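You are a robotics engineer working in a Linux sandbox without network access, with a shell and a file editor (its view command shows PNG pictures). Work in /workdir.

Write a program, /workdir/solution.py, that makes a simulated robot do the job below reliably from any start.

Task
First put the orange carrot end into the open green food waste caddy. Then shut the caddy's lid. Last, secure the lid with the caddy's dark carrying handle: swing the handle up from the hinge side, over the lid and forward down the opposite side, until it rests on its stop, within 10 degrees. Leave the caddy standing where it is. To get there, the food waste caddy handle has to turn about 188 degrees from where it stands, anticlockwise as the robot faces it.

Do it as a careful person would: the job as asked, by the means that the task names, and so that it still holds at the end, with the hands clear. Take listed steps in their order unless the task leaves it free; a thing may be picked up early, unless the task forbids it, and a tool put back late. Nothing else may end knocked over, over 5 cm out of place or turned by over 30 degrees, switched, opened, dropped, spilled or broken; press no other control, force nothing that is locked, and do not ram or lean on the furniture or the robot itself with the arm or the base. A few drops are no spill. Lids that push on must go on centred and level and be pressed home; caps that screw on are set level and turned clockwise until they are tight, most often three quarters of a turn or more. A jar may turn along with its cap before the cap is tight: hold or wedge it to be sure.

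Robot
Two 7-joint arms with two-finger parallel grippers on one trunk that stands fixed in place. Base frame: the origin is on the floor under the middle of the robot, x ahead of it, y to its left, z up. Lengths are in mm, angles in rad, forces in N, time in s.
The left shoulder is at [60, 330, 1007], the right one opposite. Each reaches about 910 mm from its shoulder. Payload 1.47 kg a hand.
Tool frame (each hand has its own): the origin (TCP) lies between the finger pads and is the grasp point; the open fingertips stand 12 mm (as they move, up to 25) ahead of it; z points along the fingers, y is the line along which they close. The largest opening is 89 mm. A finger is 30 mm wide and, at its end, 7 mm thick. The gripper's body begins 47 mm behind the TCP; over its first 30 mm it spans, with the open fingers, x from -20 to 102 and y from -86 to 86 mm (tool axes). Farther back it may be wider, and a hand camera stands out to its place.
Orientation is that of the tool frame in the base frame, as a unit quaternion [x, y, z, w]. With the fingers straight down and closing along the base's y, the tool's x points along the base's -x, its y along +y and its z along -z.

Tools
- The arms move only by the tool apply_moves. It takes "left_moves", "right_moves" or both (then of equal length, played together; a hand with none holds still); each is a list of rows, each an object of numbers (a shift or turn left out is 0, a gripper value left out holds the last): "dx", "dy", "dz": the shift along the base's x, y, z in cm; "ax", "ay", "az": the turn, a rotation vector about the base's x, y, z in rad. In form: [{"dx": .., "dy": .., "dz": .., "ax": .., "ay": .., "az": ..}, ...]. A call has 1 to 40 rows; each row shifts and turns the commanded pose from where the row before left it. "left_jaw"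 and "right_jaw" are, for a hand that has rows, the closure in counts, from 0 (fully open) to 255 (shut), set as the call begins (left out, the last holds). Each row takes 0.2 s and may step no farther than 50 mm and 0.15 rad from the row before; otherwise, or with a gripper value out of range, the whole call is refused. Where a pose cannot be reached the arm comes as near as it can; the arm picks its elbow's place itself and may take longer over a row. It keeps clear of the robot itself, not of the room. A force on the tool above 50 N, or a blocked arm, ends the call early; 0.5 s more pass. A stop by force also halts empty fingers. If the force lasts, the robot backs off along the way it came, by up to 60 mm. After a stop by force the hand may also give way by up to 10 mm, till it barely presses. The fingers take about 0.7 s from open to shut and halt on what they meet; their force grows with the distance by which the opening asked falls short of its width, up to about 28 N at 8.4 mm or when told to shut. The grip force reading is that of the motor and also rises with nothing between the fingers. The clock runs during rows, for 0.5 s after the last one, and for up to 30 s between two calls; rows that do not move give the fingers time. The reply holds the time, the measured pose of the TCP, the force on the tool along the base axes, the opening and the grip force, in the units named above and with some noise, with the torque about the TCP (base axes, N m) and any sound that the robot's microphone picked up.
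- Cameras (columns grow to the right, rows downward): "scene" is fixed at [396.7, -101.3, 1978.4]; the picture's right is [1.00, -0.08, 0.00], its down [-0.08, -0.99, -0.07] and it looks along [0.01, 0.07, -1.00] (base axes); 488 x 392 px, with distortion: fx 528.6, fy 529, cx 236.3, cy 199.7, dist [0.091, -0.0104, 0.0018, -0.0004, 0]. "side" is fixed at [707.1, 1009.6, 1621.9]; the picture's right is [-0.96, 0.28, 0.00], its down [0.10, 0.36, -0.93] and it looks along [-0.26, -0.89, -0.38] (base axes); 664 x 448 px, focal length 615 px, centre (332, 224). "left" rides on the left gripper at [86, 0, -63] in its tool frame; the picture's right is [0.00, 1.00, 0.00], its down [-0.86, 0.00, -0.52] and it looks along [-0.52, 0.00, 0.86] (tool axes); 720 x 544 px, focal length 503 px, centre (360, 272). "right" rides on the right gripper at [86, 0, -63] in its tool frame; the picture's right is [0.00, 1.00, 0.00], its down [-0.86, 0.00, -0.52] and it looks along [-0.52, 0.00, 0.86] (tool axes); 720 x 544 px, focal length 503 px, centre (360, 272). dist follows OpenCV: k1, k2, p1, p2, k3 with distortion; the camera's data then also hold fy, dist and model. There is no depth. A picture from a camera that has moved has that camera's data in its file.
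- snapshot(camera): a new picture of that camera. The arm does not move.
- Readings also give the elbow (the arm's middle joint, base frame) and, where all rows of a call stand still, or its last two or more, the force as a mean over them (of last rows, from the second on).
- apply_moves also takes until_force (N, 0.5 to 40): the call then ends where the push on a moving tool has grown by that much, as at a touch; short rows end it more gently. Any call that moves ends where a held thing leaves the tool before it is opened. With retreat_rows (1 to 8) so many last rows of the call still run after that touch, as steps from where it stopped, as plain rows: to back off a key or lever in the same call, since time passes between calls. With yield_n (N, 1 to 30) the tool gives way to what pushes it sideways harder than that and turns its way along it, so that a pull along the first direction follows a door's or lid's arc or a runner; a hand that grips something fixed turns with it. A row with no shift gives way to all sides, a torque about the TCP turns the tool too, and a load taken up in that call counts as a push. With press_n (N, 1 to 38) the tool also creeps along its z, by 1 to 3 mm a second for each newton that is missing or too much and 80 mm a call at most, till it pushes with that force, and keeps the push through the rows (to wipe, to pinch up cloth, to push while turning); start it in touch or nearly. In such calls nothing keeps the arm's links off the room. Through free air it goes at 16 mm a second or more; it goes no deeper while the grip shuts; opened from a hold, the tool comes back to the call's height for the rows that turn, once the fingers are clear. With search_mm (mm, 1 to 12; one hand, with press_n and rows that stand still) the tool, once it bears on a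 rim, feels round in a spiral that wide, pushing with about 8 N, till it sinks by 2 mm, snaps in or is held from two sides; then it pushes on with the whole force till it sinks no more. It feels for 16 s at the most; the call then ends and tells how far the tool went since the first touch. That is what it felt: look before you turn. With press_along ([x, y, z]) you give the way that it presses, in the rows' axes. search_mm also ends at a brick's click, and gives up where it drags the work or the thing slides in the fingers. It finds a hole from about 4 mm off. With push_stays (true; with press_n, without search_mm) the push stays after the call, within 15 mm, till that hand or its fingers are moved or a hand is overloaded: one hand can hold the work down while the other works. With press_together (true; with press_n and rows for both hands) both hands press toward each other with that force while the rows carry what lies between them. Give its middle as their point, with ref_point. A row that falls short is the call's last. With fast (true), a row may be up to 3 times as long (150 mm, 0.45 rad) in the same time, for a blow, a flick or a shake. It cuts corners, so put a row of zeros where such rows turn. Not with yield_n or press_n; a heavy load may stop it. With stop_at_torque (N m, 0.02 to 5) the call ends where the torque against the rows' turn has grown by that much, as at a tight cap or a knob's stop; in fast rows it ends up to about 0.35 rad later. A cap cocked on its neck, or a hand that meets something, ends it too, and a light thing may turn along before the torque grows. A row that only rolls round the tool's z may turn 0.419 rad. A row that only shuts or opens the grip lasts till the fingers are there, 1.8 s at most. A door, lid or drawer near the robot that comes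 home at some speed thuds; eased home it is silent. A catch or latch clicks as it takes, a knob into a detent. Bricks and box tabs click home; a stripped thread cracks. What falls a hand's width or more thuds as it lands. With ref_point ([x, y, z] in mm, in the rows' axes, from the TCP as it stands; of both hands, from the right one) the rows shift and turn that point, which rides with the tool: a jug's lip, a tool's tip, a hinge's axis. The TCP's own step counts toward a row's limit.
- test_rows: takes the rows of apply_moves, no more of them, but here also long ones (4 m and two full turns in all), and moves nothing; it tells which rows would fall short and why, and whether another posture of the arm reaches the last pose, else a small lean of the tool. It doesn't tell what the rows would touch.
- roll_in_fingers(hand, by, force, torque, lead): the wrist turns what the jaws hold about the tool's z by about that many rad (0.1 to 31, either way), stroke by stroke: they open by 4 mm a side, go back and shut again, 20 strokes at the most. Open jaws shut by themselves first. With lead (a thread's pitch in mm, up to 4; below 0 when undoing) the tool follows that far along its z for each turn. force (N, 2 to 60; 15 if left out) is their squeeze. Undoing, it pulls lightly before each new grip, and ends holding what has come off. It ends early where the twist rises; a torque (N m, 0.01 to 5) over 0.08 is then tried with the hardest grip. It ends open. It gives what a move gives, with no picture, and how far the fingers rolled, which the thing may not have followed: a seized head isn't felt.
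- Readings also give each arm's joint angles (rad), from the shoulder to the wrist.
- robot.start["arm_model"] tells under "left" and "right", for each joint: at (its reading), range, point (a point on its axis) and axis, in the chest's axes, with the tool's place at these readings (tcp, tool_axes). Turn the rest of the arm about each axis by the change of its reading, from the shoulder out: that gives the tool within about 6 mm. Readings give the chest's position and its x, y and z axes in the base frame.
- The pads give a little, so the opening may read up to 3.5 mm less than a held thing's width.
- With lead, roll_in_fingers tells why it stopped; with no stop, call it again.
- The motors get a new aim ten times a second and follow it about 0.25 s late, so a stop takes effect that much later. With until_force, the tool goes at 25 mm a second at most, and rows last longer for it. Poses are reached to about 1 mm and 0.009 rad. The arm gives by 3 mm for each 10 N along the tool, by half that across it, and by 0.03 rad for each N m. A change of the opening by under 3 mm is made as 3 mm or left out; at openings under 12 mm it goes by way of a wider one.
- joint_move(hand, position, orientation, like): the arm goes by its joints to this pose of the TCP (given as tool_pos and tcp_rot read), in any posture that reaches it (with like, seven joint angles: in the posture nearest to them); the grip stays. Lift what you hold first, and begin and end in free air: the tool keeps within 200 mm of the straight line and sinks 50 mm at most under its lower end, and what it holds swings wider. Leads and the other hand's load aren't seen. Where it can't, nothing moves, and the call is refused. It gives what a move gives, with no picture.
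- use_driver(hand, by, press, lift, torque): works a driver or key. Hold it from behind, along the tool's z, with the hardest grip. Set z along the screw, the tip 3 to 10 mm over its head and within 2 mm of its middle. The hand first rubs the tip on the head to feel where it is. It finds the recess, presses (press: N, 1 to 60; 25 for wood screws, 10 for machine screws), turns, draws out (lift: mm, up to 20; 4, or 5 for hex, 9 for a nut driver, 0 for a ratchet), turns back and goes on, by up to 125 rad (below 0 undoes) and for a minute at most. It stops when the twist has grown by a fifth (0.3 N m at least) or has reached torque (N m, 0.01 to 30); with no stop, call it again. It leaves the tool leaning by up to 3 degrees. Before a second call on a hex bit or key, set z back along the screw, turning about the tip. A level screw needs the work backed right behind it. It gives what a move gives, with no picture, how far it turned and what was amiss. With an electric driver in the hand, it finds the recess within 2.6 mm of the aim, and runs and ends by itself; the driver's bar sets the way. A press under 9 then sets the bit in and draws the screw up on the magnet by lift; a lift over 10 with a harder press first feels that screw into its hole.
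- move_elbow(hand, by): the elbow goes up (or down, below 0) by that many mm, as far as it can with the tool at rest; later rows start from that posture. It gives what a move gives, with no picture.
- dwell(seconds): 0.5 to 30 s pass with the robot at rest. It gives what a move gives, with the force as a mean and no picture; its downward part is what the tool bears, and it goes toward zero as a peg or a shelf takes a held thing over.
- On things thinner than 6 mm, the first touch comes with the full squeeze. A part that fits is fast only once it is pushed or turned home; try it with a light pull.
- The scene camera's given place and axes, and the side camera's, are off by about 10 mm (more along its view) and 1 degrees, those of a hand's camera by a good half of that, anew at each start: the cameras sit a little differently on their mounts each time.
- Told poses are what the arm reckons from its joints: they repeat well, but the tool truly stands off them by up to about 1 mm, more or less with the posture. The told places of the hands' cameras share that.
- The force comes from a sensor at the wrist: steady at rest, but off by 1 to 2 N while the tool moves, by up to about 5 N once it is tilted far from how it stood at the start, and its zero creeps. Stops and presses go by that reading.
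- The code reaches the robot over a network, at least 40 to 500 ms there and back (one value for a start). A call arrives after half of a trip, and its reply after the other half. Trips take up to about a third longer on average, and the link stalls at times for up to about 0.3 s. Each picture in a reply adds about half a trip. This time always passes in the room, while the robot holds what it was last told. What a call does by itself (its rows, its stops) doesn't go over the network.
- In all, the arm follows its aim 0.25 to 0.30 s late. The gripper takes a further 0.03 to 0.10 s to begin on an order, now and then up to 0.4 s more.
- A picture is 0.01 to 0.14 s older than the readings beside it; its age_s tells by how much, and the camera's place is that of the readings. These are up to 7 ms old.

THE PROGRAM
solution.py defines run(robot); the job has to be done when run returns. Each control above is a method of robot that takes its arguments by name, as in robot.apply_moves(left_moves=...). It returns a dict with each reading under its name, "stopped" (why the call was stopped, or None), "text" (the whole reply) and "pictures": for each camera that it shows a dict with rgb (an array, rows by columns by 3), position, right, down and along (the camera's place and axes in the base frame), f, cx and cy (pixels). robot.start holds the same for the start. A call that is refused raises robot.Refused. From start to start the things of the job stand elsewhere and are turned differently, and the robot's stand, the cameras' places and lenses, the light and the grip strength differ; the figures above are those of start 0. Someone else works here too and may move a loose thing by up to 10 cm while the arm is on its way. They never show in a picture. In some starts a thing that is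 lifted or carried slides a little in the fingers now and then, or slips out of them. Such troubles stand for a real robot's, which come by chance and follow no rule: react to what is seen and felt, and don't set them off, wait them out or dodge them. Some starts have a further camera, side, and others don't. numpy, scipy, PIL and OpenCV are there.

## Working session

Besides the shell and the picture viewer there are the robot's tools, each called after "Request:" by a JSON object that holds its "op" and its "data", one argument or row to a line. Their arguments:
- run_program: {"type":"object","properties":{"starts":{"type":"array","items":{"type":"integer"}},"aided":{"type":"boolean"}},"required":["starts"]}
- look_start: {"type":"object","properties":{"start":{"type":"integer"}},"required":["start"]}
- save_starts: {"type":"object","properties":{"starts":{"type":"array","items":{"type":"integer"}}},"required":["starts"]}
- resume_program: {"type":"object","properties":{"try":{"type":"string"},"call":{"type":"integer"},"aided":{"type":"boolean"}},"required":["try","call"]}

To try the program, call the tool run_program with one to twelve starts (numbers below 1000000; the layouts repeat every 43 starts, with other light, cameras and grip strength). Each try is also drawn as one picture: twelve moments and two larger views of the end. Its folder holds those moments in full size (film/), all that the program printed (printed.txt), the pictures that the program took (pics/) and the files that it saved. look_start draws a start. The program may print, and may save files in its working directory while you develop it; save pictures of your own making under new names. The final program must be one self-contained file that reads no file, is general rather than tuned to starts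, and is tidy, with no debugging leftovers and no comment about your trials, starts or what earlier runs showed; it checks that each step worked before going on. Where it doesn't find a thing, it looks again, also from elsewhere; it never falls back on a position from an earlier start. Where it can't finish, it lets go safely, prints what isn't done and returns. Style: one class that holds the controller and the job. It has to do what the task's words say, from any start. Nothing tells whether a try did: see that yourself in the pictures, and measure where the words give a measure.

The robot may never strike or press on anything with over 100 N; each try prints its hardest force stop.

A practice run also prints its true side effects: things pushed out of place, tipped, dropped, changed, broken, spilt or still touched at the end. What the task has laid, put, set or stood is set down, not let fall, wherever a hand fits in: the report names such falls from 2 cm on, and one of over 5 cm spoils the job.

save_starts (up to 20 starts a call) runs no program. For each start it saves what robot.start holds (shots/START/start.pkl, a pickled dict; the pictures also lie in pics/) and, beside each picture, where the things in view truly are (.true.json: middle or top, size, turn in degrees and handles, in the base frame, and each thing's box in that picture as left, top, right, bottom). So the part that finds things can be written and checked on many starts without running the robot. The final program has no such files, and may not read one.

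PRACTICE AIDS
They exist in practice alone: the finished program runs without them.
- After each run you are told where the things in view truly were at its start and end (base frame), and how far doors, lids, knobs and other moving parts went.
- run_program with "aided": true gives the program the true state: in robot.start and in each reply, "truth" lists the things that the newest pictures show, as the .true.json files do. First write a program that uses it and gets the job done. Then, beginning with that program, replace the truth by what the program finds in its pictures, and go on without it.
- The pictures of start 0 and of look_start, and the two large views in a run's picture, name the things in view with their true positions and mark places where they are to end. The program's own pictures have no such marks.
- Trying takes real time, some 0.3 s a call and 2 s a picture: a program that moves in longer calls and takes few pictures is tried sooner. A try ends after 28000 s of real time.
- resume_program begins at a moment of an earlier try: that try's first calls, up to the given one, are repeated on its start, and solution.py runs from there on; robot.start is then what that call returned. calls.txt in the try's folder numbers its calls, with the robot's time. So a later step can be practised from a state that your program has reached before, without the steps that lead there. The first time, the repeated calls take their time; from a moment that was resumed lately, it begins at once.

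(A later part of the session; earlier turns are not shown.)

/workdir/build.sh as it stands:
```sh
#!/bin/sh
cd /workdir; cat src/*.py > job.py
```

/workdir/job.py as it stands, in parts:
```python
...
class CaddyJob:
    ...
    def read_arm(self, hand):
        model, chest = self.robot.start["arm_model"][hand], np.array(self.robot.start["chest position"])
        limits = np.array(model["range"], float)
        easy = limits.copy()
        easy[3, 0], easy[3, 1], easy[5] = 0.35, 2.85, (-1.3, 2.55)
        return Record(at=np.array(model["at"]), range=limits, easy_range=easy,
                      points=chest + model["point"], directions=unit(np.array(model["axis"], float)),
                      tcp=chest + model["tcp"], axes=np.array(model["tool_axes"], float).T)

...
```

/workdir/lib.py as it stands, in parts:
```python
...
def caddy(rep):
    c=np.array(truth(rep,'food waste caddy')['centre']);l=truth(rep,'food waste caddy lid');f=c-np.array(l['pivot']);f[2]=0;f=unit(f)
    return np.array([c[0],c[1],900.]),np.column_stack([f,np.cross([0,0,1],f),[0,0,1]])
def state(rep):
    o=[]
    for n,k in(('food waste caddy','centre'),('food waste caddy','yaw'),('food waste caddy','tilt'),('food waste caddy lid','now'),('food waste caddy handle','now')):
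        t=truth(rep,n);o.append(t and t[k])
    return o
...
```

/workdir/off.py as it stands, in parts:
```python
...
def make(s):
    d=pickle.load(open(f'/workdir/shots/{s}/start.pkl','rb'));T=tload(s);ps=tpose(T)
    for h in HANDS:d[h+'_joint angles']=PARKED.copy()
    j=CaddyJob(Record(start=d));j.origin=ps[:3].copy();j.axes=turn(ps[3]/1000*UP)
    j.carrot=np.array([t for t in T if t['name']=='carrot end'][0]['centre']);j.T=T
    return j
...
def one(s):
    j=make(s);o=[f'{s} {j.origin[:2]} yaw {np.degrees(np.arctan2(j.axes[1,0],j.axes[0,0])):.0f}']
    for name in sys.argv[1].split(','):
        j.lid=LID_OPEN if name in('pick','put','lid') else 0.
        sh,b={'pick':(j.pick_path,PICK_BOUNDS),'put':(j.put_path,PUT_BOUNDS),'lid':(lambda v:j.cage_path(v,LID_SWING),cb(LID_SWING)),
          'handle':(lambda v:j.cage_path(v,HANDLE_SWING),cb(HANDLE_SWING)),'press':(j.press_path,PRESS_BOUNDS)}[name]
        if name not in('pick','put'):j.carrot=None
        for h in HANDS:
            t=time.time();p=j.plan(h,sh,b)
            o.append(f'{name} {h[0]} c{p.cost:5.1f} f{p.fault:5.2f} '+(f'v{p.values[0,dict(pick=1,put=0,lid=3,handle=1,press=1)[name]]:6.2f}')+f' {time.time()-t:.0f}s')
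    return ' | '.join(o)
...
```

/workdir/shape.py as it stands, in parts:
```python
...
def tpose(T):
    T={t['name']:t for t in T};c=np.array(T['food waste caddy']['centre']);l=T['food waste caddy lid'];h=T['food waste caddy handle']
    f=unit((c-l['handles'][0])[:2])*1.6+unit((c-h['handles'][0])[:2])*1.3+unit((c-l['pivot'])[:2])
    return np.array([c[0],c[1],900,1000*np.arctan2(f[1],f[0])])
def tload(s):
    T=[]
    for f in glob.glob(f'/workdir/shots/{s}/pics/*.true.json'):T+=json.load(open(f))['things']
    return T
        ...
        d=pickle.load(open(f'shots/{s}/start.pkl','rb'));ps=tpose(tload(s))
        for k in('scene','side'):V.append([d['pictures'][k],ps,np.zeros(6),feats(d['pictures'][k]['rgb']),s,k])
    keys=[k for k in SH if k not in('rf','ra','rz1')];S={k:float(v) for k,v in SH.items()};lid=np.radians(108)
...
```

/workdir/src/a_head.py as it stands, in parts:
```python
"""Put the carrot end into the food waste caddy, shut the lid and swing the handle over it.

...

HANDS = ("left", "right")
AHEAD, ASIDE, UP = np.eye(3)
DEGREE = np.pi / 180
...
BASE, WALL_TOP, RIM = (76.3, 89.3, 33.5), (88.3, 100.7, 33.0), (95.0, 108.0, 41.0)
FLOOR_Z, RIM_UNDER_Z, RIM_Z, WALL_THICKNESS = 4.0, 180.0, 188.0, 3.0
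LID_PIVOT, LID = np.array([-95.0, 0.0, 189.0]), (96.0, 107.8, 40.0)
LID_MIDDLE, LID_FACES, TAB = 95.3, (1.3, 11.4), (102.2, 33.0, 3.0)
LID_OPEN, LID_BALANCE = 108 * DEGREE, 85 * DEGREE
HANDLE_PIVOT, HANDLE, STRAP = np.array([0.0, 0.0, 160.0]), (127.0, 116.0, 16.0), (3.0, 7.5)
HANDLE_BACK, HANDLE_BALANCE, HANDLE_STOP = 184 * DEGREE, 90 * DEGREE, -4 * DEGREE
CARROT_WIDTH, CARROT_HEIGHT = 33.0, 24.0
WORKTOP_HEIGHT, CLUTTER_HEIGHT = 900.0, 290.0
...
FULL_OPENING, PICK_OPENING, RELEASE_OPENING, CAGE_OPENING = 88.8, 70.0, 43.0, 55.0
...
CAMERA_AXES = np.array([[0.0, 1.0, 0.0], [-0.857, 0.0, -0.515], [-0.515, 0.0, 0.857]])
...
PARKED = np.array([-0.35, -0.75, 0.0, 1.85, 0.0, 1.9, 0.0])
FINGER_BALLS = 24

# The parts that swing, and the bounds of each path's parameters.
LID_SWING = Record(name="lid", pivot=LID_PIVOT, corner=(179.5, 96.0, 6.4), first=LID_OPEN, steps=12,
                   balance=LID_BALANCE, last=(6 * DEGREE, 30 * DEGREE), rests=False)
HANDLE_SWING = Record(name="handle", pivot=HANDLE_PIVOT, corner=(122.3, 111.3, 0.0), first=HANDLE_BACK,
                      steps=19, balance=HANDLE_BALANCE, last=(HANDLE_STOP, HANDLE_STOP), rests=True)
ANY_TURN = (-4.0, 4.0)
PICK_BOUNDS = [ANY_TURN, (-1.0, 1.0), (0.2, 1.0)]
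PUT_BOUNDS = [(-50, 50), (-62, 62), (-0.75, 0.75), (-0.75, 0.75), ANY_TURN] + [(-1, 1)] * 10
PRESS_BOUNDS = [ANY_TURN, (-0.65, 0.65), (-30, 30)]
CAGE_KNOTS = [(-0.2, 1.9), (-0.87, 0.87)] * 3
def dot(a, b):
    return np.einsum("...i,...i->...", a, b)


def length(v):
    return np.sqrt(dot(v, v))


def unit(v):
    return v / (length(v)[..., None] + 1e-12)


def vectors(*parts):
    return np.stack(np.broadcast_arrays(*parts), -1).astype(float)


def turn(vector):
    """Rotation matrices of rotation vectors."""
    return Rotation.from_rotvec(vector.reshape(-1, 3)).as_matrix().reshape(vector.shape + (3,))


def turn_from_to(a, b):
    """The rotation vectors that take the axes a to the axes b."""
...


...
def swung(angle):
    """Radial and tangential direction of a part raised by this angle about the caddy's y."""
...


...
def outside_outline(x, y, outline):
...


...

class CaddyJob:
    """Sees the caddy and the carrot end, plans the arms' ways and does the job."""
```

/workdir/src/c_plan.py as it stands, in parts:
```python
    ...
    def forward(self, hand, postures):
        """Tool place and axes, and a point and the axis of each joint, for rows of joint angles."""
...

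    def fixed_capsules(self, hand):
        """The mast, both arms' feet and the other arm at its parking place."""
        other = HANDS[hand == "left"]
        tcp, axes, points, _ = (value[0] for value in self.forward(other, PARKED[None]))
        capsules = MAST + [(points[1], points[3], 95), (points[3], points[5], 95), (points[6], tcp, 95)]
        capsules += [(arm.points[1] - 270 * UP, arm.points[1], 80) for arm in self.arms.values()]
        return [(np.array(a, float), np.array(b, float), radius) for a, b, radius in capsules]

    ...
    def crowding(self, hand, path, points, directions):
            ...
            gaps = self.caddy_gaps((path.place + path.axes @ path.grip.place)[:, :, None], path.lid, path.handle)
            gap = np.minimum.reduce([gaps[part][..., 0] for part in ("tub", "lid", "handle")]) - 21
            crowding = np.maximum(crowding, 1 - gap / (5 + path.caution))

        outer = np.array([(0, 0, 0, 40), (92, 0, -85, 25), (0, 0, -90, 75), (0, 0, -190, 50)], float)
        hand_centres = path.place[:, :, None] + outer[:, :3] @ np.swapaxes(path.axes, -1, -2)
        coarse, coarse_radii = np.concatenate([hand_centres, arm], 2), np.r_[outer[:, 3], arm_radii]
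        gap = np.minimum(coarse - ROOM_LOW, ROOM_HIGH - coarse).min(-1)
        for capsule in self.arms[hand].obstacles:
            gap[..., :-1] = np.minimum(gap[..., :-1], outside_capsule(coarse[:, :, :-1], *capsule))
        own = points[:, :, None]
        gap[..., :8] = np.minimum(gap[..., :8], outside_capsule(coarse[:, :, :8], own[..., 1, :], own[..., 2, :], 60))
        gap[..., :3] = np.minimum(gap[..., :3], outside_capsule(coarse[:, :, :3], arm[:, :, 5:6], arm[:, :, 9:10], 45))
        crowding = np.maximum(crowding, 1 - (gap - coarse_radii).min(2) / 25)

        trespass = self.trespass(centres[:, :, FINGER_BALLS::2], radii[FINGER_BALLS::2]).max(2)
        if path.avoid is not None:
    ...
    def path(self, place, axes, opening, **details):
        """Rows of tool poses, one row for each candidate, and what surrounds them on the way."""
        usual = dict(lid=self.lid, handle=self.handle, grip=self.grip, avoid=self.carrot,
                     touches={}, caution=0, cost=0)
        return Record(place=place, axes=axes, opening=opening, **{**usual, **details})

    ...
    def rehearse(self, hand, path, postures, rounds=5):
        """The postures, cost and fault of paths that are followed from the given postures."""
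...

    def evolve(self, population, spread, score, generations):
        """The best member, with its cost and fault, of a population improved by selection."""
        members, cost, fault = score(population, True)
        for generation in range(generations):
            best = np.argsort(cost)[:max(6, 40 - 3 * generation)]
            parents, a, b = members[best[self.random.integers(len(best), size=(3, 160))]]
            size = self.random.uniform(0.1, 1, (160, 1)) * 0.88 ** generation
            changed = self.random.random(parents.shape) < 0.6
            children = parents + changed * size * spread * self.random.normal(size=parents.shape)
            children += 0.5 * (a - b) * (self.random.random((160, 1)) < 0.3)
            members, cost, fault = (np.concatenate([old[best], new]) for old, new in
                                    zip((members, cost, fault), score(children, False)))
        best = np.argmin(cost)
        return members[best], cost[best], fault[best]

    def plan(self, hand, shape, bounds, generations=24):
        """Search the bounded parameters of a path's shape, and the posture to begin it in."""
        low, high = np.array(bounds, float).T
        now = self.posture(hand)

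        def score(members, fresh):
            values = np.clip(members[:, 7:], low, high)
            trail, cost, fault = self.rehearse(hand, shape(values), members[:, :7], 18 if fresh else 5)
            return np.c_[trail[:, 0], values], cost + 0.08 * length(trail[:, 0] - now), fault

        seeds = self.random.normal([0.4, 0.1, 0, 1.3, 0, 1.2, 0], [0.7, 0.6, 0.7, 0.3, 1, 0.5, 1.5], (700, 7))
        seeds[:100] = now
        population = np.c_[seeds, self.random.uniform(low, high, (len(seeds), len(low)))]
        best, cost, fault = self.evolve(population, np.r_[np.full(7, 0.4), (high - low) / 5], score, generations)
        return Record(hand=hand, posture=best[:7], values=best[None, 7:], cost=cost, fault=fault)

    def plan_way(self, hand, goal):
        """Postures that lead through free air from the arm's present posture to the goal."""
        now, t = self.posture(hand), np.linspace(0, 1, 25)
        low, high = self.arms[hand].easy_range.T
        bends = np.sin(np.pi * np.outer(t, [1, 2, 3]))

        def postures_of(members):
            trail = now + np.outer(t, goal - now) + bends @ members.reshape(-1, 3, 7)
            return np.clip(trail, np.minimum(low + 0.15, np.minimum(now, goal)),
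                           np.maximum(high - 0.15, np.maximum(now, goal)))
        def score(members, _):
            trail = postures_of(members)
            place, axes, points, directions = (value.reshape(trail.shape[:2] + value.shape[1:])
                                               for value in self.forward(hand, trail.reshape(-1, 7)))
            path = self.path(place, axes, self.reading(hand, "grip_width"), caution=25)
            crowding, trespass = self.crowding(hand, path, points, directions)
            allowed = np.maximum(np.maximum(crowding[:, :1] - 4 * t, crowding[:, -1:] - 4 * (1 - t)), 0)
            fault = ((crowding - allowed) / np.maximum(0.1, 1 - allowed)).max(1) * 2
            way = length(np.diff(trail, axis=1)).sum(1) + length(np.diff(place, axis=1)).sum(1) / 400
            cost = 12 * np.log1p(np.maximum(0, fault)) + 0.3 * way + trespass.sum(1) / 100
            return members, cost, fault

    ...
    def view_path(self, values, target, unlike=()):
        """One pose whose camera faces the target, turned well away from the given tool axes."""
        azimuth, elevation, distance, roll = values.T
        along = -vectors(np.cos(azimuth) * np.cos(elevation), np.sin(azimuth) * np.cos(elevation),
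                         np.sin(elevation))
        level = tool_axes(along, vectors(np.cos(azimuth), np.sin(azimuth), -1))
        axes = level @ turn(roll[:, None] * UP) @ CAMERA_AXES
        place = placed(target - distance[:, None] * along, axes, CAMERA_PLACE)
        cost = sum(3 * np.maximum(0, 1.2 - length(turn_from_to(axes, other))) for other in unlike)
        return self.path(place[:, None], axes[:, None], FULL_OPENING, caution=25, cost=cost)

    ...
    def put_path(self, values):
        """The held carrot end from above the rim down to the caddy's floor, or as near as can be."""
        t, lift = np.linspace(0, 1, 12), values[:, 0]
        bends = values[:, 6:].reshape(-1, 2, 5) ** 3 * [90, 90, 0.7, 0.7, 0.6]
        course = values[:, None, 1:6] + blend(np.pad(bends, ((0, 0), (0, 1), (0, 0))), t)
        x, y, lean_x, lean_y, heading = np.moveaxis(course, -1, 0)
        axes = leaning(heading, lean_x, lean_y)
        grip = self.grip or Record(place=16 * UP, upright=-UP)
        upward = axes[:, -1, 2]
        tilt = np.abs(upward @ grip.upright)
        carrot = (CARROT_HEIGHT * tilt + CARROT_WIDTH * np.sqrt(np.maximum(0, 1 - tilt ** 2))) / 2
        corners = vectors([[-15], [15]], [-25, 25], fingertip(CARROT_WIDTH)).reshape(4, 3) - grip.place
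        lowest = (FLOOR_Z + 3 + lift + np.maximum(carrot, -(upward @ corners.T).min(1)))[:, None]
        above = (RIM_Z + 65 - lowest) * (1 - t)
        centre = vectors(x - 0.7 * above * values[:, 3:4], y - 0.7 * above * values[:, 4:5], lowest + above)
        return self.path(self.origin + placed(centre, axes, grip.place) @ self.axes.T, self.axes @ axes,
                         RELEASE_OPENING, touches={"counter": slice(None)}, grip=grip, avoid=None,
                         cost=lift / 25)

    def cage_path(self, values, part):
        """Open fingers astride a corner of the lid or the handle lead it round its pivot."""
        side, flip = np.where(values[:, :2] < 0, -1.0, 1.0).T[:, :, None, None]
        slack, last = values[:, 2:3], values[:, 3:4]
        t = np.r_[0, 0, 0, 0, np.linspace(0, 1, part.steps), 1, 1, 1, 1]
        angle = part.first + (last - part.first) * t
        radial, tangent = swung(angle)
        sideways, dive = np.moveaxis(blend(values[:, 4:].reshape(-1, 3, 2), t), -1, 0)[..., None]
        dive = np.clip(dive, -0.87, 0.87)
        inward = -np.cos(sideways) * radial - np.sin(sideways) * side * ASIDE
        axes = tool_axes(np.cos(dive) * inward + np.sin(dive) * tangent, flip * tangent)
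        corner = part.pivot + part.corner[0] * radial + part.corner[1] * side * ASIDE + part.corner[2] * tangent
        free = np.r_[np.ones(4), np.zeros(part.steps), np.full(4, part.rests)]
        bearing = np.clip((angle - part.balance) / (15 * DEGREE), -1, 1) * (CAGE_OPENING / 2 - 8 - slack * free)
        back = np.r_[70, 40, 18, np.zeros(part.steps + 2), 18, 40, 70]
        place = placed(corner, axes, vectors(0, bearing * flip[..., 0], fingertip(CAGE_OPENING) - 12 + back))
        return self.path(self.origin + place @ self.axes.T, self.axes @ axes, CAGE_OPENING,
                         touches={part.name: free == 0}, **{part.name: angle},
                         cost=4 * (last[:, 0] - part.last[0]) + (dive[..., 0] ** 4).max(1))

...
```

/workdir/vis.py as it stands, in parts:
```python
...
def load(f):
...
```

View /workdir/view/a.png

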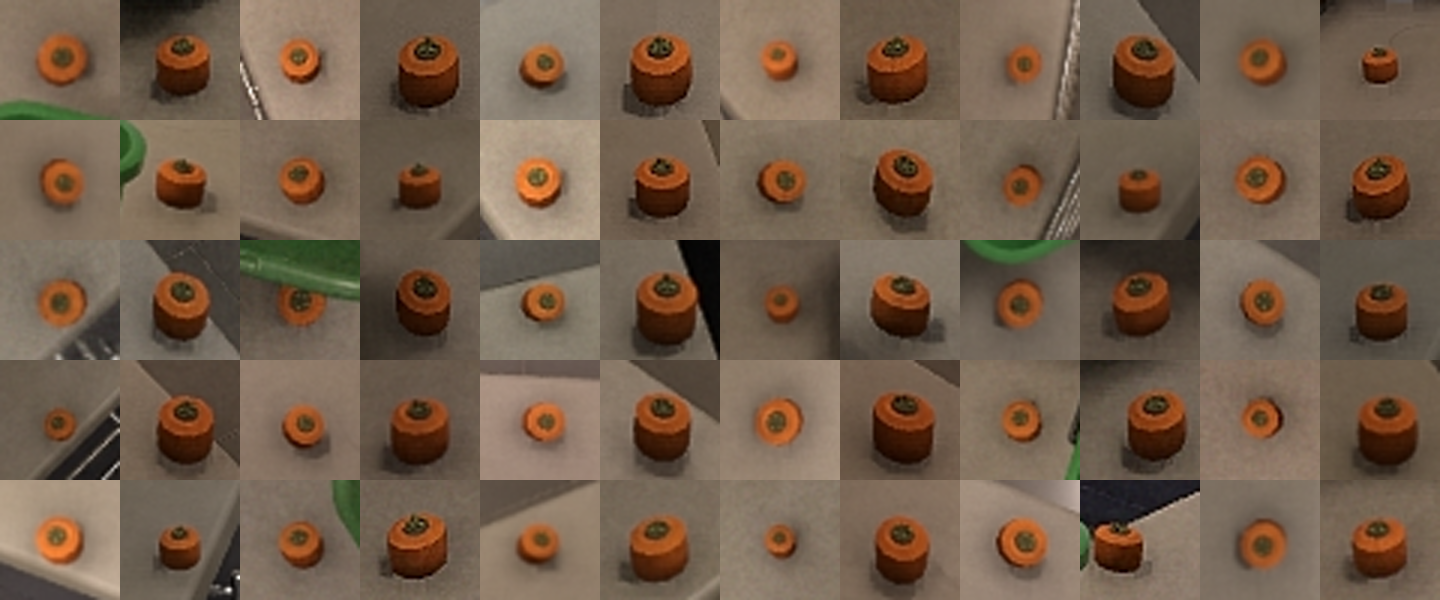

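```bash
cd /workdir/src; python - <<'E'
s=open('a_head.py').read()
s=s.replace('''class CaddyJob:''','''def caddy_solids(caddy):
    """Corner points of the caddy's convex parts, from its x, y, z, yaw and lid angle."""
    angle = np.linspace(0, np.pi / 2, 7) + np.pi / 2 * np.arange(4)[:, None]
    corners = np.array([[1, 1, 0], [-1, 1, 0], [-1, -1, 0], [1, -1, 0]])[:, None]

    def ring(outline, z, inset=0):
        depth, width, corner = outline
        centres = corners * [depth - corner, width - corner, 0]
        return (centres + (corner - inset) * vectors(np.cos(angle), np.sin(angle), 0) + z * UP).reshape(-1, 3)

    def slab(outline, low, high):
        return np.vstack([ring(outline, low, 2), ring(outline, low + 2),
                          ring(outline, high - 2), ring(outline, high, 2)])

    raised, turned = turn(-caddy[4] * ASIDE), turn(caddy[3] * UP)
    lid = [slab(LID, *LID_FACES), np.vstack([ring(TAB, 2), ring(TAB, 8)])]
    parts = [slab(RIM, RIM_UNDER_Z, RIM_Z), np.vstack([ring(BASE, 0), ring(WALL_TOP, RIM_UNDER_Z)])]
    parts += [(part + LID_MIDDLE * AHEAD) @ raised.T + LID_PIVOT for part in lid]
    return [part @ turned.T + caddy[:3] for part in parts]


def sample(image, pixels):
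    """Values of a one-channel picture between its pixels; NaN outside it."""
    flat = np.clip(pixels, -9, 9999).astype(np.float32).reshape(len(pixels), -1, 2)
    values = cv2.remap(image, flat, None, cv2.INTER_LINEAR, borderValue=np.nan)
    return values.reshape(pixels.shape[:-1])


class CaddyJob:''')
s=s.replace('''FINGER_BALLS = 24
''','''FINGER_BALLS = 24

# Least share of green and of orange in a pixel's colour.
GREEN, ORANGE = 0.035, 0.13
''')
s=s.replace('''LID_SWING = Record(name="lid", pivot=LID_PIVOT, corner=(179.5, 96.0, 6.4), first=LID_OPEN, steps=12,
                   balance=LID_BALANCE, last=(6 * DEGREE, 30 * DEGREE), rests=False)
HANDLE_SWING = Record(name="handle", pivot=HANDLE_PIVOT, corner=(122.3, 111.3, 0.0), first=HANDLE_BACK,
                      steps=19, balance=HANDLE_BALANCE, last=(HANDLE_STOP, HANDLE_STOP), rests=True)
''','''LID_SWING = Record(name="lid", pivot=LID_PIVOT, corner=(179.5, 96.0, 6.4), steps=12,
                   balance=LID_BALANCE, last=(6 * DEGREE, 30 * DEGREE), rests=False)
HANDLE_SWING = Record(name="handle", pivot=HANDLE_PIVOT, corner=(122.3, 111.3, 0.0), steps=19,
                      balance=HANDLE_BALANCE, last=(HANDLE_STOP, HANDLE_STOP), rests=True)
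''')
s=s.replace("PICK_BOUNDS = [ANY_TURN, (-1.0, 1.0), (0.2, 1.0)]","PICK_BOUNDS = [ANY_TURN, (-1.0, 1.0), (0.2, 0.7)]")
open('a_head.py','w').write(s)

s=open('c_plan.py').read()
i=s.index('    def evolve');j=s.index('    def plan_way')
s=s[:i]+'''    def evolve(self, population, spread, score, generations):
        """The best member, with its cost and fault, of a population improved by selection."""
        members, cost, fault = score(population, True)
        for progress in np.arange(generations) / generations:
            best = np.argsort(cost)[:int(80 - 65 * progress)]
            parents, a, b = members[self.random.choice(best, (3, 160))]
            leaders = members[self.random.choice(best[:len(best) // 4], 160)]
            size = self.random.uniform(0.1, 1, (160, 1)) * 0.04 ** progress
            changed = self.random.random(parents.shape) < 0.5
            children = parents + changed * size * spread * self.random.normal(size=parents.shape)
            for drift in (a - b, leaders - parents):
                akin = length((drift / (spread + 1e-9))[:, :7]) < 5
                children += (akin * self.random.uniform(0, 0.9, 160))[:, None] * drift
            members, cost, fault = (np.concatenate([old[best], new]) for old, new in
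                                    zip((members, cost, fault), score(children, False)))
        best = np.argmin(cost)
        return members[best], cost[best], fault[best]

    def plan(self, hand, shape, bounds, generations=24):
        """Search the bounded parameters of a path's shape, and the posture to begin it in."""
        low, high = np.array(bounds, float).T
        now = self.posture(hand)

        def score(members, fresh):
            values = np.clip(members[:, 7:], low, high)
            trail, cost, fault = self.rehearse(hand, shape(values), members[:, :7], 18 if fresh else 5)
            return np.c_[trail[:, 0], values], cost + 0.08 * length(trail[:, 0] - now), fault

        seeds = self.random.normal([0.4, 0.1, 0, 1.3, 0, 1.2, 0], [0.7, 0.6, 0.7, 0.3, 1, 0.5, 1.5], (700, 7))
        seeds[:100] = now
        population = np.c_[seeds, self.random.uniform(low, high, (len(seeds), len(low)))]
        best, cost, fault = self.evolve(population, np.r_[np.full(7, 0.4), (high - low) / 5], score, generations)
        return Record(hand=hand, shape=shape, bounds=bounds, posture=best[:7], values=best[7:],
                      cost=cost, fault=fault)

    def best_plan(self, hands, shape, bounds, tries=3, generations=24):
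        """The cheapest of several searches, which end early once a plan is good."""
        plans = []
        for attempt in range(tries):
            plans += [self.plan(hand, shape, bounds, generations) for hand in hands]
            best = min(plans, key=lambda plan: plan.cost)
            if best.fault < 0.6 and best.cost < 2 + 1.5 * attempt:
                break
        return best

    def adapt(self, plan):
        """The planned path, fitted to the arm's true posture and the latest look; None if it fails."""
        low, high = np.array(plan.bounds, float).T
        now, (place, axes) = self.posture(plan.hand), self.pose(plan.hand)

        def score(members, _):
            values = np.clip(members, low, high)
            path = plan.shape(values)
            _, cost, fault = self.rehearse(plan.hand, path, np.tile(now, (len(values), 1)))
            jump = length(path.place[:, 0] - place) + 150 * length(turn_from_to(axes, path.axes[:, 0]))
            return values, cost + (jump / 50) ** 2, np.maximum(fault, jump / 70)

        spread = (high - low) / 40
        population = plan.values + spread * self.random.normal(size=(160, len(low))) * np.linspace(0, 1, 160)[:, None]
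        values, _, fault = self.evolve(population, spread, score, 10)
        path = plan.shape(values[None])
        return Record(hand=plan.hand, place=path.place[0], axes=path.axes[0]) if fault < 1.1 else None

'''+s[j:]
s=s.replace('''    def fixed_capsules(self, hand):
        """The mast, both arms' feet and the other arm at its parking place."""
        other = HANDS[hand == "left"]
        tcp, axes, points, _ = (value[0] for value in self.forward(other, PARKED[None]))
''','''    def robot_capsules(self, hand, other_posture):
        """The mast, both arms' feet and the other arm."""
        tcp, _, points, _ = (value[0] for value in self.forward(OTHER[hand], other_posture[None]))
''')
s=s.replace("for capsule in self.arms[hand].obstacles:","for capsule in self.robot_capsules(hand, path.other):")
s=s.replace("touches={}, caution=0, cost=0)","other=PARKED, touches={}, caution=0, cost=0)")
s=s.replace('''self.reading(hand, "grip_width"), caution=25)''','''self.reading(hand, "grip_width"), caution=25,
                             other=self.posture(OTHER[hand]))''')
s=s.replace("        angle = part.first + (last - part.first) * t\n","        angle = getattr(self, part.name) * (1 - t) + last * t\n")
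s=s.replace("cost=lift / 25)","cost=lift / 25 + 6 * np.clip(lift / 8 - 1, 0, 1))")
s=s.replace('''        cost = sum(3 * np.maximum(0, 1.2 - length(turn_from_to(axes, other))) for other in unlike)
''','''        cost = sum(2 * np.maximum(0, 1.3 - length(turn_from_to(axes, other))) +
                   4 * np.maximum(0, 0.8 - length((axes - other) @ CAMERA_AXES[2])) for other in unlike)
''')
open('c_plan.py','w').write(s)
s=open('a_head.py').read()
s=s.replace('''HANDS = ("left", "right")
''','''HANDS, OTHER = ("left", "right"), {"left": "right", "right": "left"}
''')
open('a_head.py','w').write(s)
E
cat > b_init.py <<'E'

    def __init__(self, robot):
        self.robot, self.state = robot, robot.start
        self.random = np.random.default_rng(0)
        self.arms = {hand: self.read_arm(hand) for hand in HANDS}
        self.fixed_cameras = [name for name in robot.start["pictures"] if name not in HANDS]
        # One estimate holds the caddy's x, y, z, yaw and lid angle and each camera's mounting error.
        cameras = self.fixed_cameras + list(HANDS)
        self.slots = {name: np.arange(6) + 5 + 6 * index for index, name in enumerate(cameras)}
        mount = np.array([9, 9, 14, 0.012, 0.012, 0.012])
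        spread = np.concatenate([[1000, 1000, 25, 10, 10]] + [mount * (0.55 if name in HANDS else 1) for name in cameras])
        self.estimate = np.r_[0, 0, WORKTOP_HEIGHT, 0, LID_OPEN, np.zeros(6 * len(cameras))]
        self.covariance = np.diag(spread ** 2)
        self.views, self.surveyed = [], set()
        self.handle, self.carrot, self.grip = HANDLE_BACK, None, None

    @property
    def origin(self):
        return self.estimate[:3]

    @property
    def axes(self):
        return turn(self.estimate[3] * UP)

    @property
    def lid(self):
        return np.clip(self.estimate[4], 0, LID_OPEN)

    def read_arm(self, hand):
        model, chest = self.robot.start["arm_model"][hand], np.array(self.robot.start["chest position"])
        limits = np.array(model["range"], float)
        easy = limits.copy()
        easy[3], easy[5] = (0.35, 2.85), (-1.3, 2.55)
        return Record(at=np.array(model["at"]), range=limits, easy_range=easy,
                      points=chest + model["point"], directions=unit(np.array(model["axis"], float)),
                      tcp=chest + model["tcp"], axes=np.array(model["tool_axes"], float).T)

    def reading(self, hand, name):
        return np.array(self.state[f"{hand}_{name}"], float)

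    def posture(self, hand):
        return self.reading(hand, "joint angles")

    def pose(self, hand):
        return self.reading(hand, "tool_pos"), Rotation.from_quat(self.reading(hand, "tcp_rot")).as_matrix()
E
cat > b_see.py <<'E'

    # ------------------------------------------------------------------ seeing

    def view(self, name, picture):
        """A picture's colour maps together with its camera's data."""
        red, green, blue = np.moveaxis(cv2.GaussianBlur(picture["rgb"].astype(np.float32), (0, 0), 0.7), -1, 0)
        total, excess = red + green + blue + 30, green - 0.65 * red - 0.35 * blue
        return Record(name=name, slot=self.slots[name], excess=excess, green=excess / total,
                      orange=(red - green > ORANGE * total) & (green - blue > 0.4 * (red - green)),
                      position=np.array(picture["position"], float),
                      axes=np.array([picture["right"], picture["down"], picture["along"]], float),
                      focal=np.array([picture["f"], picture.get("fy", picture["f"])], float),
                      centre=np.array([picture["cx"], picture["cy"]], float) - 0.5,
                      distortion=np.array(picture.get("dist", np.zeros(5)), float))

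    def camera(self, view, error=None):
        """The camera's true place and axes (rows), given its mounting error."""
        error = self.estimate[view.slot] if error is None else error
        return view.position + error[:3] @ view.axes, turn(error[3:]) @ view.axes

    def project(self, view, points, error=None):
        """Pixels and depths of points."""
        position, axes = self.camera(view, error)
        x, y, depth = np.moveaxis((points - position) @ axes.T, -1, 0)
        x, y = x / np.maximum(depth, 1), y / np.maximum(depth, 1)
        k1, k2, p1, p2, k3 = view.distortion
        r = np.minimum(x * x + y * y, 1.5)
        gain = 1 + r * (k1 + r * (k2 + r * k3))
        bent = vectors(x * gain + 2 * p1 * x * y + p2 * (r + 2 * x * x),
                       y * gain + 2 * p2 * x * y + p1 * (r + 2 * y * y))
        return view.centre + view.focal * bent, depth

    def at_height(self, view, pixels, height):
        """The points at a height that pixels show; NaN where the ray does not get there."""
        position, axes = self.camera(view)
        bent = (np.reshape(pixels, (-1, 1, 2)) - view.centre) / view.focal
        flat = cv2.undistortPoints(bent, np.eye(3), view.distortion)[:, 0]
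        rays = vectors(*flat.T, 1) @ axes
        reach = np.where(rays[:, 2] < -0.05, (height - position[2]) / np.minimum(rays[:, 2], -0.05), np.nan)
        return position + reach[:, None] * rays

    def silhouette(self, view, solids, error=None, scale=1):
        """The caddy's mask in a picture, or None where the camera is too close to tell."""
        mask = np.zeros(view.green[::scale, ::scale].shape, np.uint8)
        pixels, depth = self.project(view, np.vstack(solids), error)
        if depth.min() < 30:
            return None
        for part in np.split(pixels, np.cumsum([len(solid) for solid in solids])[:-1]):
            cv2.fillConvexPoly(mask, cv2.convexHull(np.int32(part * 8 / scale)), 1, shift=3)
        return mask

    def outline(self, view, solids, error):
        """Points on the caddy's outline: the two corners each lies between, its share, its normal."""
        hulls, found, first = [], [], 0
        for solid in solids:
            pixels = self.project(view, solid, error)[0]
            order = cv2.convexHull(pixels.astype(np.float32), returnPoints=False)[:, 0]
            sides = np.roll(pixels[order], -1, 0) - pixels[order]
            hulls.append((order + first, pixels[order], sides, unit(sides[:, ::-1] * [1, -1])))
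            first += len(solid)
        for own, (order, corners, sides, normals) in enumerate(hulls):
            ends = np.r_[0, np.cumsum(length(sides))]
            along = np.arange(0, ends[-1], max(5, ends[-1] / 300))
            side = np.searchsorted(ends, along, "right") - 1
            share = (along - ends[side]) / length(sides[side])
            pixels = corners[side] + share[:, None] * sides[side]
            free = np.all((pixels > 4) & (pixels < np.array(view.green.shape[::-1]) - 5), 1)
            for other, (_, other_corners, _, other_normals) in enumerate(hulls):
                if other != own:
                    free &= dot((pixels + 2 * normals[side])[:, None] - other_corners, other_normals).max(1) > 1.5
            found.append([value[free] for value in (order[side], np.roll(order, -1)[side], share, normals[side])])
        return [np.concatenate(values) for values in zip(*found)]

    def edge_evidence(self, view, values, reach):
        """Normal equations for the caddy and one camera, from green edges within reach of the outline."""
        solids = caddy_solids(values[:5])
        depth = self.project(view, np.vstack(solids), values[5:])[1]
        if depth.min() < 30:
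            return np.zeros((11, 11)), np.zeros(11)
        a, b, share, normals = self.outline(view, solids, values[5:])
        if len(a) < 10:
            return np.zeros((11, 11)), np.zeros(11)

        def drawn(values):
            corners = np.vstack(caddy_solids(values[:5]))
            return self.project(view, corners[a] + share[:, None] * (corners[b] - corners[a]), values[5:])[0]

        pixels, reach = drawn(values), max(3, reach * view.focal[0] / depth.mean())
        steps = np.array([1, 1, 1, 0.002, 0.002, 1, 1, 1, 0.002, 0.002, 0.002]) / 10
        effect = np.stack([dot(drawn(values + step) - pixels, normals) for step in np.diag(steps)], 1) / steps
        offsets = np.arange(-reach - 4, reach + 4.1, 0.5)
        across = pixels[:, None] + offsets[:, None] * normals[:, None]
        excess, green = sample(view.excess, across), sample(view.green, across)
        fall = np.nan_to_num(excess[:, 6:-10] - excess[:, 10:-6])
        border = (green[:, 3:-13] > GREEN + 0.005) & (np.maximum(green[:, 14:-2], green[:, 16:]) < GREEN - 0.005)
        offsets, rows = offsets[8:-8], np.arange(len(a))
        peak = (border * fall / (1 + (offsets / reach) ** 2)).argmax(1).clip(2, len(offsets) - 3)
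        before, top, after = (fall[rows, peak + shift] for shift in (-2, 0, 2))
        miss = offsets[peak] + np.clip(0.5 * (after - before) / np.maximum(2 * top - before - after, 0.1), -1, 1)
        weight = border[rows, peak] * (top > 3) / (1 + (4 * miss / reach) ** 2) ** 2 / (reach / 2) ** 2
        normal, gradient = effect.T @ (effect * weight[:, None]), effect.T @ (weight * miss)
        if view.name in HANDS:  # The arm's own small error differs from picture to picture.
            own = np.diag(np.repeat([0.6, 0.0015], 3) ** -2)
            absorbed = normal[:, 5:] @ np.linalg.inv(own + normal[5:, 5:])
            normal, gradient = normal - absorbed @ normal[5:], gradient - absorbed @ gradient[5:]
        return normal, gradient

    def fit_caddy(self, guess, slack):
        """Fit the estimate to the latest views; keep it and return True if it explains them."""
        prior, covariance = np.r_[guess, self.estimate[5:]], self.covariance.copy()
        covariance[:5, :5] += np.diag(np.square(slack))
        estimate, trust = prior.copy(), np.linalg.inv(covariance)
        for reach in (40, 28, 20, 14, 10, 7, 5, 4, 3, 3):
            normal, gradient = trust.copy(), trust @ (prior - estimate)
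            for view in self.views:
                index = np.r_[0:5, view.slot]
                view_normal, view_gradient = self.edge_evidence(view, estimate[index], reach)
                normal[np.ix_(index, index)] += view_normal
                gradient[index] += view_gradient
            estimate += np.linalg.solve(normal, gradient)

        filled, stray = 0, 0
        for view in self.views:
            mask = self.silhouette(view, caddy_solids(estimate[:5]), estimate[view.slot])
            if mask is None or mask.sum() < 1500:
                continue
            green = cv2.morphologyEx(np.uint8(view.green > GREEN), cv2.MORPH_OPEN, np.ones((3, 3)))
            labels = cv2.connectedComponents(green)[1]
            near = np.isin(labels, labels[(green & mask) > 0])
            beyond = cv2.distanceTransform(1 - mask, cv2.DIST_L2, 3) > 2 + 0.008 * np.sqrt(mask.sum())
            filled = max(filled, (green & mask).sum() / mask.sum())
            stray = max(stray, (near & beyond).sum() / mask.sum())
        if filled < 0.55 or stray > 0.02:
            return False
        self.estimate, self.covariance = estimate, np.linalg.inv(normal)
        return True

    def search_caddy(self):
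        """A rough x, y, z, yaw and lid angle whose silhouette best covers what is green, or None."""
        views = [(view, view.green[::4, ::4] > GREEN) for view in self.views]
        views = [(view, green) for view, green in views if green.sum() > 100]
        if not views:
            return None
        spots = np.vstack([self.at_height(view, 4 * np.median(np.argwhere(green), 0)[::-1], self.origin[2] + 160)
                           for view, green in views])
        if np.isnan(spots).all():
            return None

        def score(members, _):
            members[:, 4] = np.clip(members[:, 4], 0, LID_OPEN)
            overlap = np.zeros(len(members))
            for index, member in enumerate(members):
                solids = caddy_solids(member)
                for view, green in views:
                    mask = self.silhouette(view, solids, scale=4)
                    if mask is not None:
                        overlap[index] += (mask & green).sum() / (mask | green).sum()
            return members, -overlap, overlap

        x, y, _ = np.nanmedian(spots, 0)
        population = vectors(self.random.normal(x, 45, 700), self.random.normal(y, 45, 700), self.origin[2],
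                             self.random.uniform(-np.pi, np.pi, 700),
                             self.random.choice([self.lid, self.lid, 0, LID_OPEN], 700))
        guess = self.evolve(population, np.array([25, 25, 0, 0.3, 0.1]), score, 8)[0]
        if guess[4] < 0.3 and np.cos(guess[3] - self.estimate[3]) < 0:  # Shut, it looks the same from behind.
            guess[3] += np.pi
        return guess

    def find_caddy(self, lid=None):
        """Update the caddy from the latest views: near its last place first, else anywhere."""
        guess = np.r_[self.estimate[:4], self.estimate[4] if lid is None else lid]
        if self.covariance[0, 0] < 50 ** 2 and self.fit_caddy(guess, [4, 4, 0, 0.04, 0.05]):
            return True
        for _ in range(3):
            guess = self.search_caddy()
            if guess is not None and self.fit_caddy(guess, [40, 40, 0, 0.3, 0.2]):
                return True
        return False

    def orange_blobs(self, view):
        """For each roundish orange blob of the carrot end's size: its pixel, place and weight."""
        blobs, (rows, columns) = [], view.orange.shape
        orange = cv2.morphologyEx(np.uint8(view.orange), cv2.MORPH_CLOSE, np.ones((3, 3)))
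        for contour in cv2.findContours(orange, cv2.RETR_EXTERNAL, cv2.CHAIN_APPROX_SIMPLE)[0]:
            hull = cv2.convexHull(contour)
            moments, (left, top, width, height) = cv2.moments(hull), cv2.boundingRect(hull)
            if moments["m00"] < 15:
                continue
            pixel = np.array([moments["m10"], moments["m01"]]) / moments["m00"]
            place = self.at_height(view, pixel, self.origin[2] + CARROT_HEIGHT / 2)[0]
            depth = self.project(view, place)[1]
            size = (2 * np.sqrt(moments["m00"] / np.pi) + 0.5) * depth / view.focal[0]
            short, long = sorted(cv2.minAreaRect(hull)[1])
            cut = min(left, top, columns - left - width, rows - top - height) < 2
            if 16 < size < 46 and long < 3 * short:
                whole = size > 29 and long < 1.5 * short and not cut
                blobs.append(Record(view=view, pixel=pixel, place=place, whole=whole,
                                    weight=(1 if whole else 0.01) * (view.focal[0] / depth) ** 2))
        return blobs

    def in_caddy(self, blob):
        """Whether a blob lies on the caddy's floor and is seen through its opening."""
        low, high = ((self.at_height(blob.view, blob.pixel, self.origin[2] + z)[0] - self.origin) @ self.axes
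                     for z in (FLOOR_Z + CARROT_HEIGHT / 2, RIM_Z))
        return outside_outline(*low[:2], BASE) < 0 and outside_outline(*high[:2], RIM) < 0

    def carrot_in_caddy(self):
        return any(self.in_caddy(blob) for view in self.views for blob in self.orange_blobs(view))

    def spot_carrot(self):
        """The carrot end's place on the counter, where the latest views agree best, or None."""
        blobs = [blob for view in self.views for blob in self.orange_blobs(view) if not self.in_caddy(blob)]
        best, best_score = None, 0
        for blob in blobs:
            group = [other for other in blobs if length(other.place - blob.place) < 35]
            place = np.average([other.place for other in group], 0, [other.weight for other in group])
            reach = min(length(place - arm.points[1]) for arm in self.arms.values())
            score = sum(1 if other.whole else 0.4 for other in group) - length(place - self.origin) / 1500
            if self.carrot is not None:
                score += 1.5 * (length(place - self.carrot) < 130)
            if reach < 960 and score > best_score and not any(self.ruled_out(place)):
                best, best_score = place, score
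        return best

    def ruled_out(self, place):
        return [length(place - other) < 30 for other in self.false_carrots]

    def measure_handle(self):
        """The handle's angle, from where its strap shows as a dark band on the green; None if unseen."""
        angles = np.arange(HANDLE_STOP - 12 * DEGREE, HANDLE_BACK + 12 * DEGREE, DEGREE)
        arm = np.arange(30, 110, 4.0)
        bar = np.arange(-98, 100, 4.0)
        radius = np.r_[arm, arm, np.full(len(bar), HANDLE[0])]
        aside = np.r_[np.repeat([-HANDLE[1], HANDLE[1]], len(arm)), bar]
        radial = swung(angles)[0][:, None]
        points = HANDLE_PIVOT + radius[:, None] * radial + aside[:, None] * ASIDE
        runs = np.where((radius < HANDLE[0])[:, None], radial, ASIDE)
        points, runs = self.origin + points @ self.axes.T, runs @ self.axes.T
        evidence = np.zeros(len(angles))
        for view in self.views:
            pixels, depth = self.project(view, points)
            across = unit(self.project(view, points + runs)[0] - pixels)[..., ::-1] * [1, -1]
            flank = across * (13 * view.focal[0] / np.maximum(depth, 30))[..., None]
            strap, left, right = (sample(view.green, pixels + side * flank) for side in (0, -1, 1))
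            sides = np.minimum(left, right)
            band = (sides > GREEN) & (strap < 0.5 * sides) & (depth > 30)
            evidence += band.sum(1)
        evidence = np.convolve(evidence, np.ones(5) / 5, "same")
        peak = np.argmax(evidence)
        rival = evidence[np.abs(angles - angles[peak]) > 20 * DEGREE].max()
        if evidence[peak] < 8 or rival > 0.7 * evidence[peak]:
            return None
        close = np.abs(angles - angles[peak]) < 8 * DEGREE
        return np.average(angles[close], weights=evidence[close])
E
cat > d_job.py <<'E'

    # ------------------------------------------------------------------ moving

    def set_opening(self, hand, opening):
        jaw = round(255 * (1 - opening / FULL_OPENING))
        self.state = self.robot.apply_moves(**{f"{hand}_moves": [{"dx": 0.0}] * 5, f"{hand}_jaw": jaw})

    def holds_carrot(self, hand):
        return 0.5 * CARROT_HEIGHT < self.reading(hand, "grip_width") < 1.35 * CARROT_WIDTH

    def move(self, hand, places, axes, pace=12, guard=12):
        """Lead the tool through poses; True if it arrives without meeting anything."""
        rows, (place, facing) = [], self.pose(hand)
        for next_place, next_facing in zip(places, axes):
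            shift, twist = next_place - place, turn_from_to(facing, next_facing)
            count = int(max(length(shift) / pace, length(twist) / 0.1)) + 1
            row = dict(zip(("dx", "dy", "dz", "ax", "ay", "az"), (np.r_[shift / 10, twist] / count).tolist()))
            rows, place, facing = rows + [row] * count, next_place, next_facing
        for first in range(0, len(rows), 40):
            self.state = self.robot.apply_moves(**{f"{hand}_moves": rows[first:first + 40]}, until_force=guard)
            if self.state["stopped"]:
                return False
        return length(self.pose(hand)[0] - place) < 6

    def trace(self, path, steps, **how):
        return self.move(path.hand, path.place[steps], path.axes[steps], **how)

    def back_out(self, path, before=None):
        """Go back to a path's beginning along the part of it that has been done."""
        reached = np.argmin(length(path.place[:before] - self.pose(path.hand)[0]))
        self.trace(path, slice(max(reached - 1, 0), None, -1), guard=25)

    def travel(self, hand, goal):
        """Take the arm to a posture by short moves of its joints; False if it does not get there."""
        for _ in range(4):
            way = self.plan_way(hand, goal)
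            if way is not None and self.hop_along(hand, way):
                return True
            if self.grip and not self.holds_carrot(hand):
                break
        return False

    def hop_along(self, hand, way):
        weights, done = np.array([1, 1, 1, 1, 0.7, 0.7, 0.5]), 0
        while done < len(way) - 1:
            for end in range(len(way) - 1, done, -1):
                bow = way[done:end + 1] - np.linspace(way[done], way[end], end + 1 - done)
                if np.abs((way[end] - way[done]) * weights).max() < 0.55 and np.abs(bow * weights).max() < 0.03:
                    break
            place, axes, _, _ = self.forward(hand, way[end][None])
            try:
                self.state = self.robot.joint_move(
                    hand=hand, position=place[0].tolist(), like=way[end].tolist(),
                    orientation=Rotation.from_matrix(axes[0]).as_quat().tolist())
            except self.robot.Refused:
                return False
            if self.state["stopped"] or np.abs(self.posture(hand) - way[end]).max() > 0.35:
                return False
            done = end
        return True

    def park(self, hand):
        if np.abs(self.posture(hand) - PARKED).max() > 0.35 and not self.travel(hand, PARKED):
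            raise RuntimeError(f"the {hand} arm finds no way to its parking place")

    def look(self, hand=None, lid=None):
        """Take pictures with the fixed cameras and one hand's, and update the caddy from them."""
        self.state = self.robot.dwell(seconds=0.5)
        names = self.fixed_cameras + ([hand] if hand else [])
        self.views = [self.view(name, self.robot.snapshot(camera=name)["pictures"][name]) for name in names]
        return self.find_caddy(lid)

    def look_from(self, hand, target, elevation, distance, unlike=(), azimuth=ANY_TURN):
        """Carry a hand's camera to where it faces the target, and look."""
        plan = self.best_plan([hand], lambda values: self.view_path(values, target, unlike),
                              [azimuth, elevation, distance, ANY_TURN], tries=1)
        if plan.fault > 1:
            return False
        self.park(OTHER[hand])
        return self.travel(hand, plan.posture) and self.look(hand)

    def survey(self, hand):
        """View the caddy from several sides until its place and this camera's mount are well known."""
        if hand in self.surveyed:
            return
        used = []
        for _ in range(6):
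            if self.look_from(hand, self.origin + 170 * UP, (0.5, 1.45), (400, 520), used):
                used.append(self.pose(hand)[1])
            if len(used) >= 3 and np.diag(self.covariance)[:3].max() < 1.3 ** 2:
                break
        if len(used) < 2:
            raise RuntimeError("the caddy cannot be seen well enough from the hand")
        self.surveyed.add(hand)

    def line_up(self, plan, opening=None, check=lambda: True):
        """Go to a plan's first pose and look again; the path as it then should be, or None."""
        if plan.fault > 1.1:
            return None
        self.park(OTHER[plan.hand])
        if opening is not None:
            self.set_opening(plan.hand, opening)
        if not self.travel(plan.hand, plan.posture):
            return None
        return self.adapt(plan) if self.look(plan.hand) and check() else None

    # ------------------------------------------------------------------ the job

    def begin(self):
        """Find the caddy, in the first pictures or else from other places, and clear the arms."""
        self.views = [self.view(name, picture) for name, picture in self.robot.start["pictures"].items()]
        found = self.find_caddy()
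        if not found:
            self.estimate[:2] = 550, 0
        for hand in HANDS:
            self.park(hand)
        found = found or self.look()
        for hand, aside in (("left", 0), ("right", -250), ("left", 250)):
            found = found or self.look_from(hand, self.origin + aside * ASIDE + 150 * UP, (0.7, 1.1), (600, 750))
        if not found:
            raise RuntimeError("the caddy is not to be seen")

    def see_carrot(self):
        place = self.spot_carrot()
        self.carrot = self.carrot if place is None else place
        return place is not None

    def seek_carrot(self):
        """Look for the carrot end from place after place; False if it turns out to be in the caddy."""
        spots = [] if self.carrot is None else [self.carrot]
        spots += [self.origin] + [self.origin + 270 * vectors(np.cos(angle), np.sin(angle), 0)
                                  for angle in np.radians([90, 40, 140, -90, -150, -30])]
        if not self.see_carrot() and not self.carrot_in_caddy():
            for spot in spots:
                hand = "left" if spot[1] > -150 else "right"
                self.look_from(hand, spot, (1.15, 1.55) if spot is spots[-7] else (0.8, 1.5), (380, 520))
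                if self.carrot_in_caddy() or self.see_carrot():
                    break
            else:
                raise RuntimeError("the carrot end is not to be seen")
        return not self.carrot_in_caddy()

    def plan_put(self, hands):
        """The way into the caddy that gets lowest: to its floor wherever the arm can."""
        for lift, tries in (((0, 0), 10), ((0, 45), 4), ((45, 200), 2)):
            plan = self.best_plan(hands, self.put_path, [lift] + PUT_BOUNDS, tries, 60)
            if plan.fault < 0.9:
                break
        plan.bounds = [(0, 200)] + PUT_BOUNDS
        return plan

    def pick_carrot(self, hand):
        path = self.line_up(self.best_plan([hand], self.pick_path, PICK_BOUNDS), PICK_OPENING, self.see_carrot)
        if path is None:
            return False
        if self.trace(path, slice(0, 4), guard=8):
            self.set_opening(hand, 0)
            place, axes = self.pose(hand)
            if self.holds_carrot(hand) and self.trace(path, slice(4, None)) and self.holds_carrot(hand):
                self.grip = Record(place=(self.carrot - place) @ axes, upright=UP @ axes, hand=hand, source=self.carrot)
                return True
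        self.set_opening(hand, PICK_OPENING)
        self.back_out(path, 4)
        return False

    def put_carrot(self, plan):
        """Lower the held carrot end into the caddy and let go of it there."""
        hand = plan.hand
        for attempt in range(3):
            path = self.line_up(self.plan_put([hand]) if attempt else plan)
            if path is not None and self.holds_carrot(hand):
                self.trace(path, slice(None), guard=8)
                if length(self.pose(hand)[0] - path.place[-1]) < 20 and self.holds_carrot(hand):
                    self.set_opening(hand, self.reading(hand, "grip_width") + RELEASE_OPENING - CARROT_WIDTH)
                    self.grip = None
                self.back_out(path)
            if self.grip is None or not self.holds_carrot(hand):
                self.grip = None
                return
        raise RuntimeError("the hand finds no way into the caddy")

    def bin_carrot(self):
        for _ in range(7):
            if not self.seek_carrot():
                self.carrot = None
                return
            hands = [hand for hand in HANDS if self.plan(hand, self.pick_path, PICK_BOUNDS).cost < 9]
            put = self.plan_put(hands or ["left"])
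            self.survey(put.hand)
            if self.pick_carrot(put.hand):
                self.put_carrot(put)
            self.look(put.hand)
        raise RuntimeError("the carrot end does not come to lie in the caddy")

    def swing(self, part):
        """Lead the lid or the handle round its pivot; the hand that did it, or None."""
        plan = self.best_plan(HANDS, lambda values: self.cage_path(values, part),
                              [(-1, 1), (-1, 1), (5, 18), part.last] + CAGE_KNOTS, 4, 36)
        path = self.line_up(plan, CAGE_OPENING)
        if path is None:
            return None
        if not self.trace(path, slice(None), pace=10):
            self.back_out(path)
        return path.hand

    def press_lid(self):
        """Press on the lid, harder by degrees, until its catch takes; True if it does."""
        path = self.line_up(self.best_plan(HANDS, self.press_path, PRESS_BOUNDS), 0)
        if path is None:
            return False
        clicked = False
        if self.move(path.hand, [path.place[0], path.place[-1] + 15 * UP], path.axes[:2], guard=8):
            for force in (10, 16, 22, 28, 33, 38):
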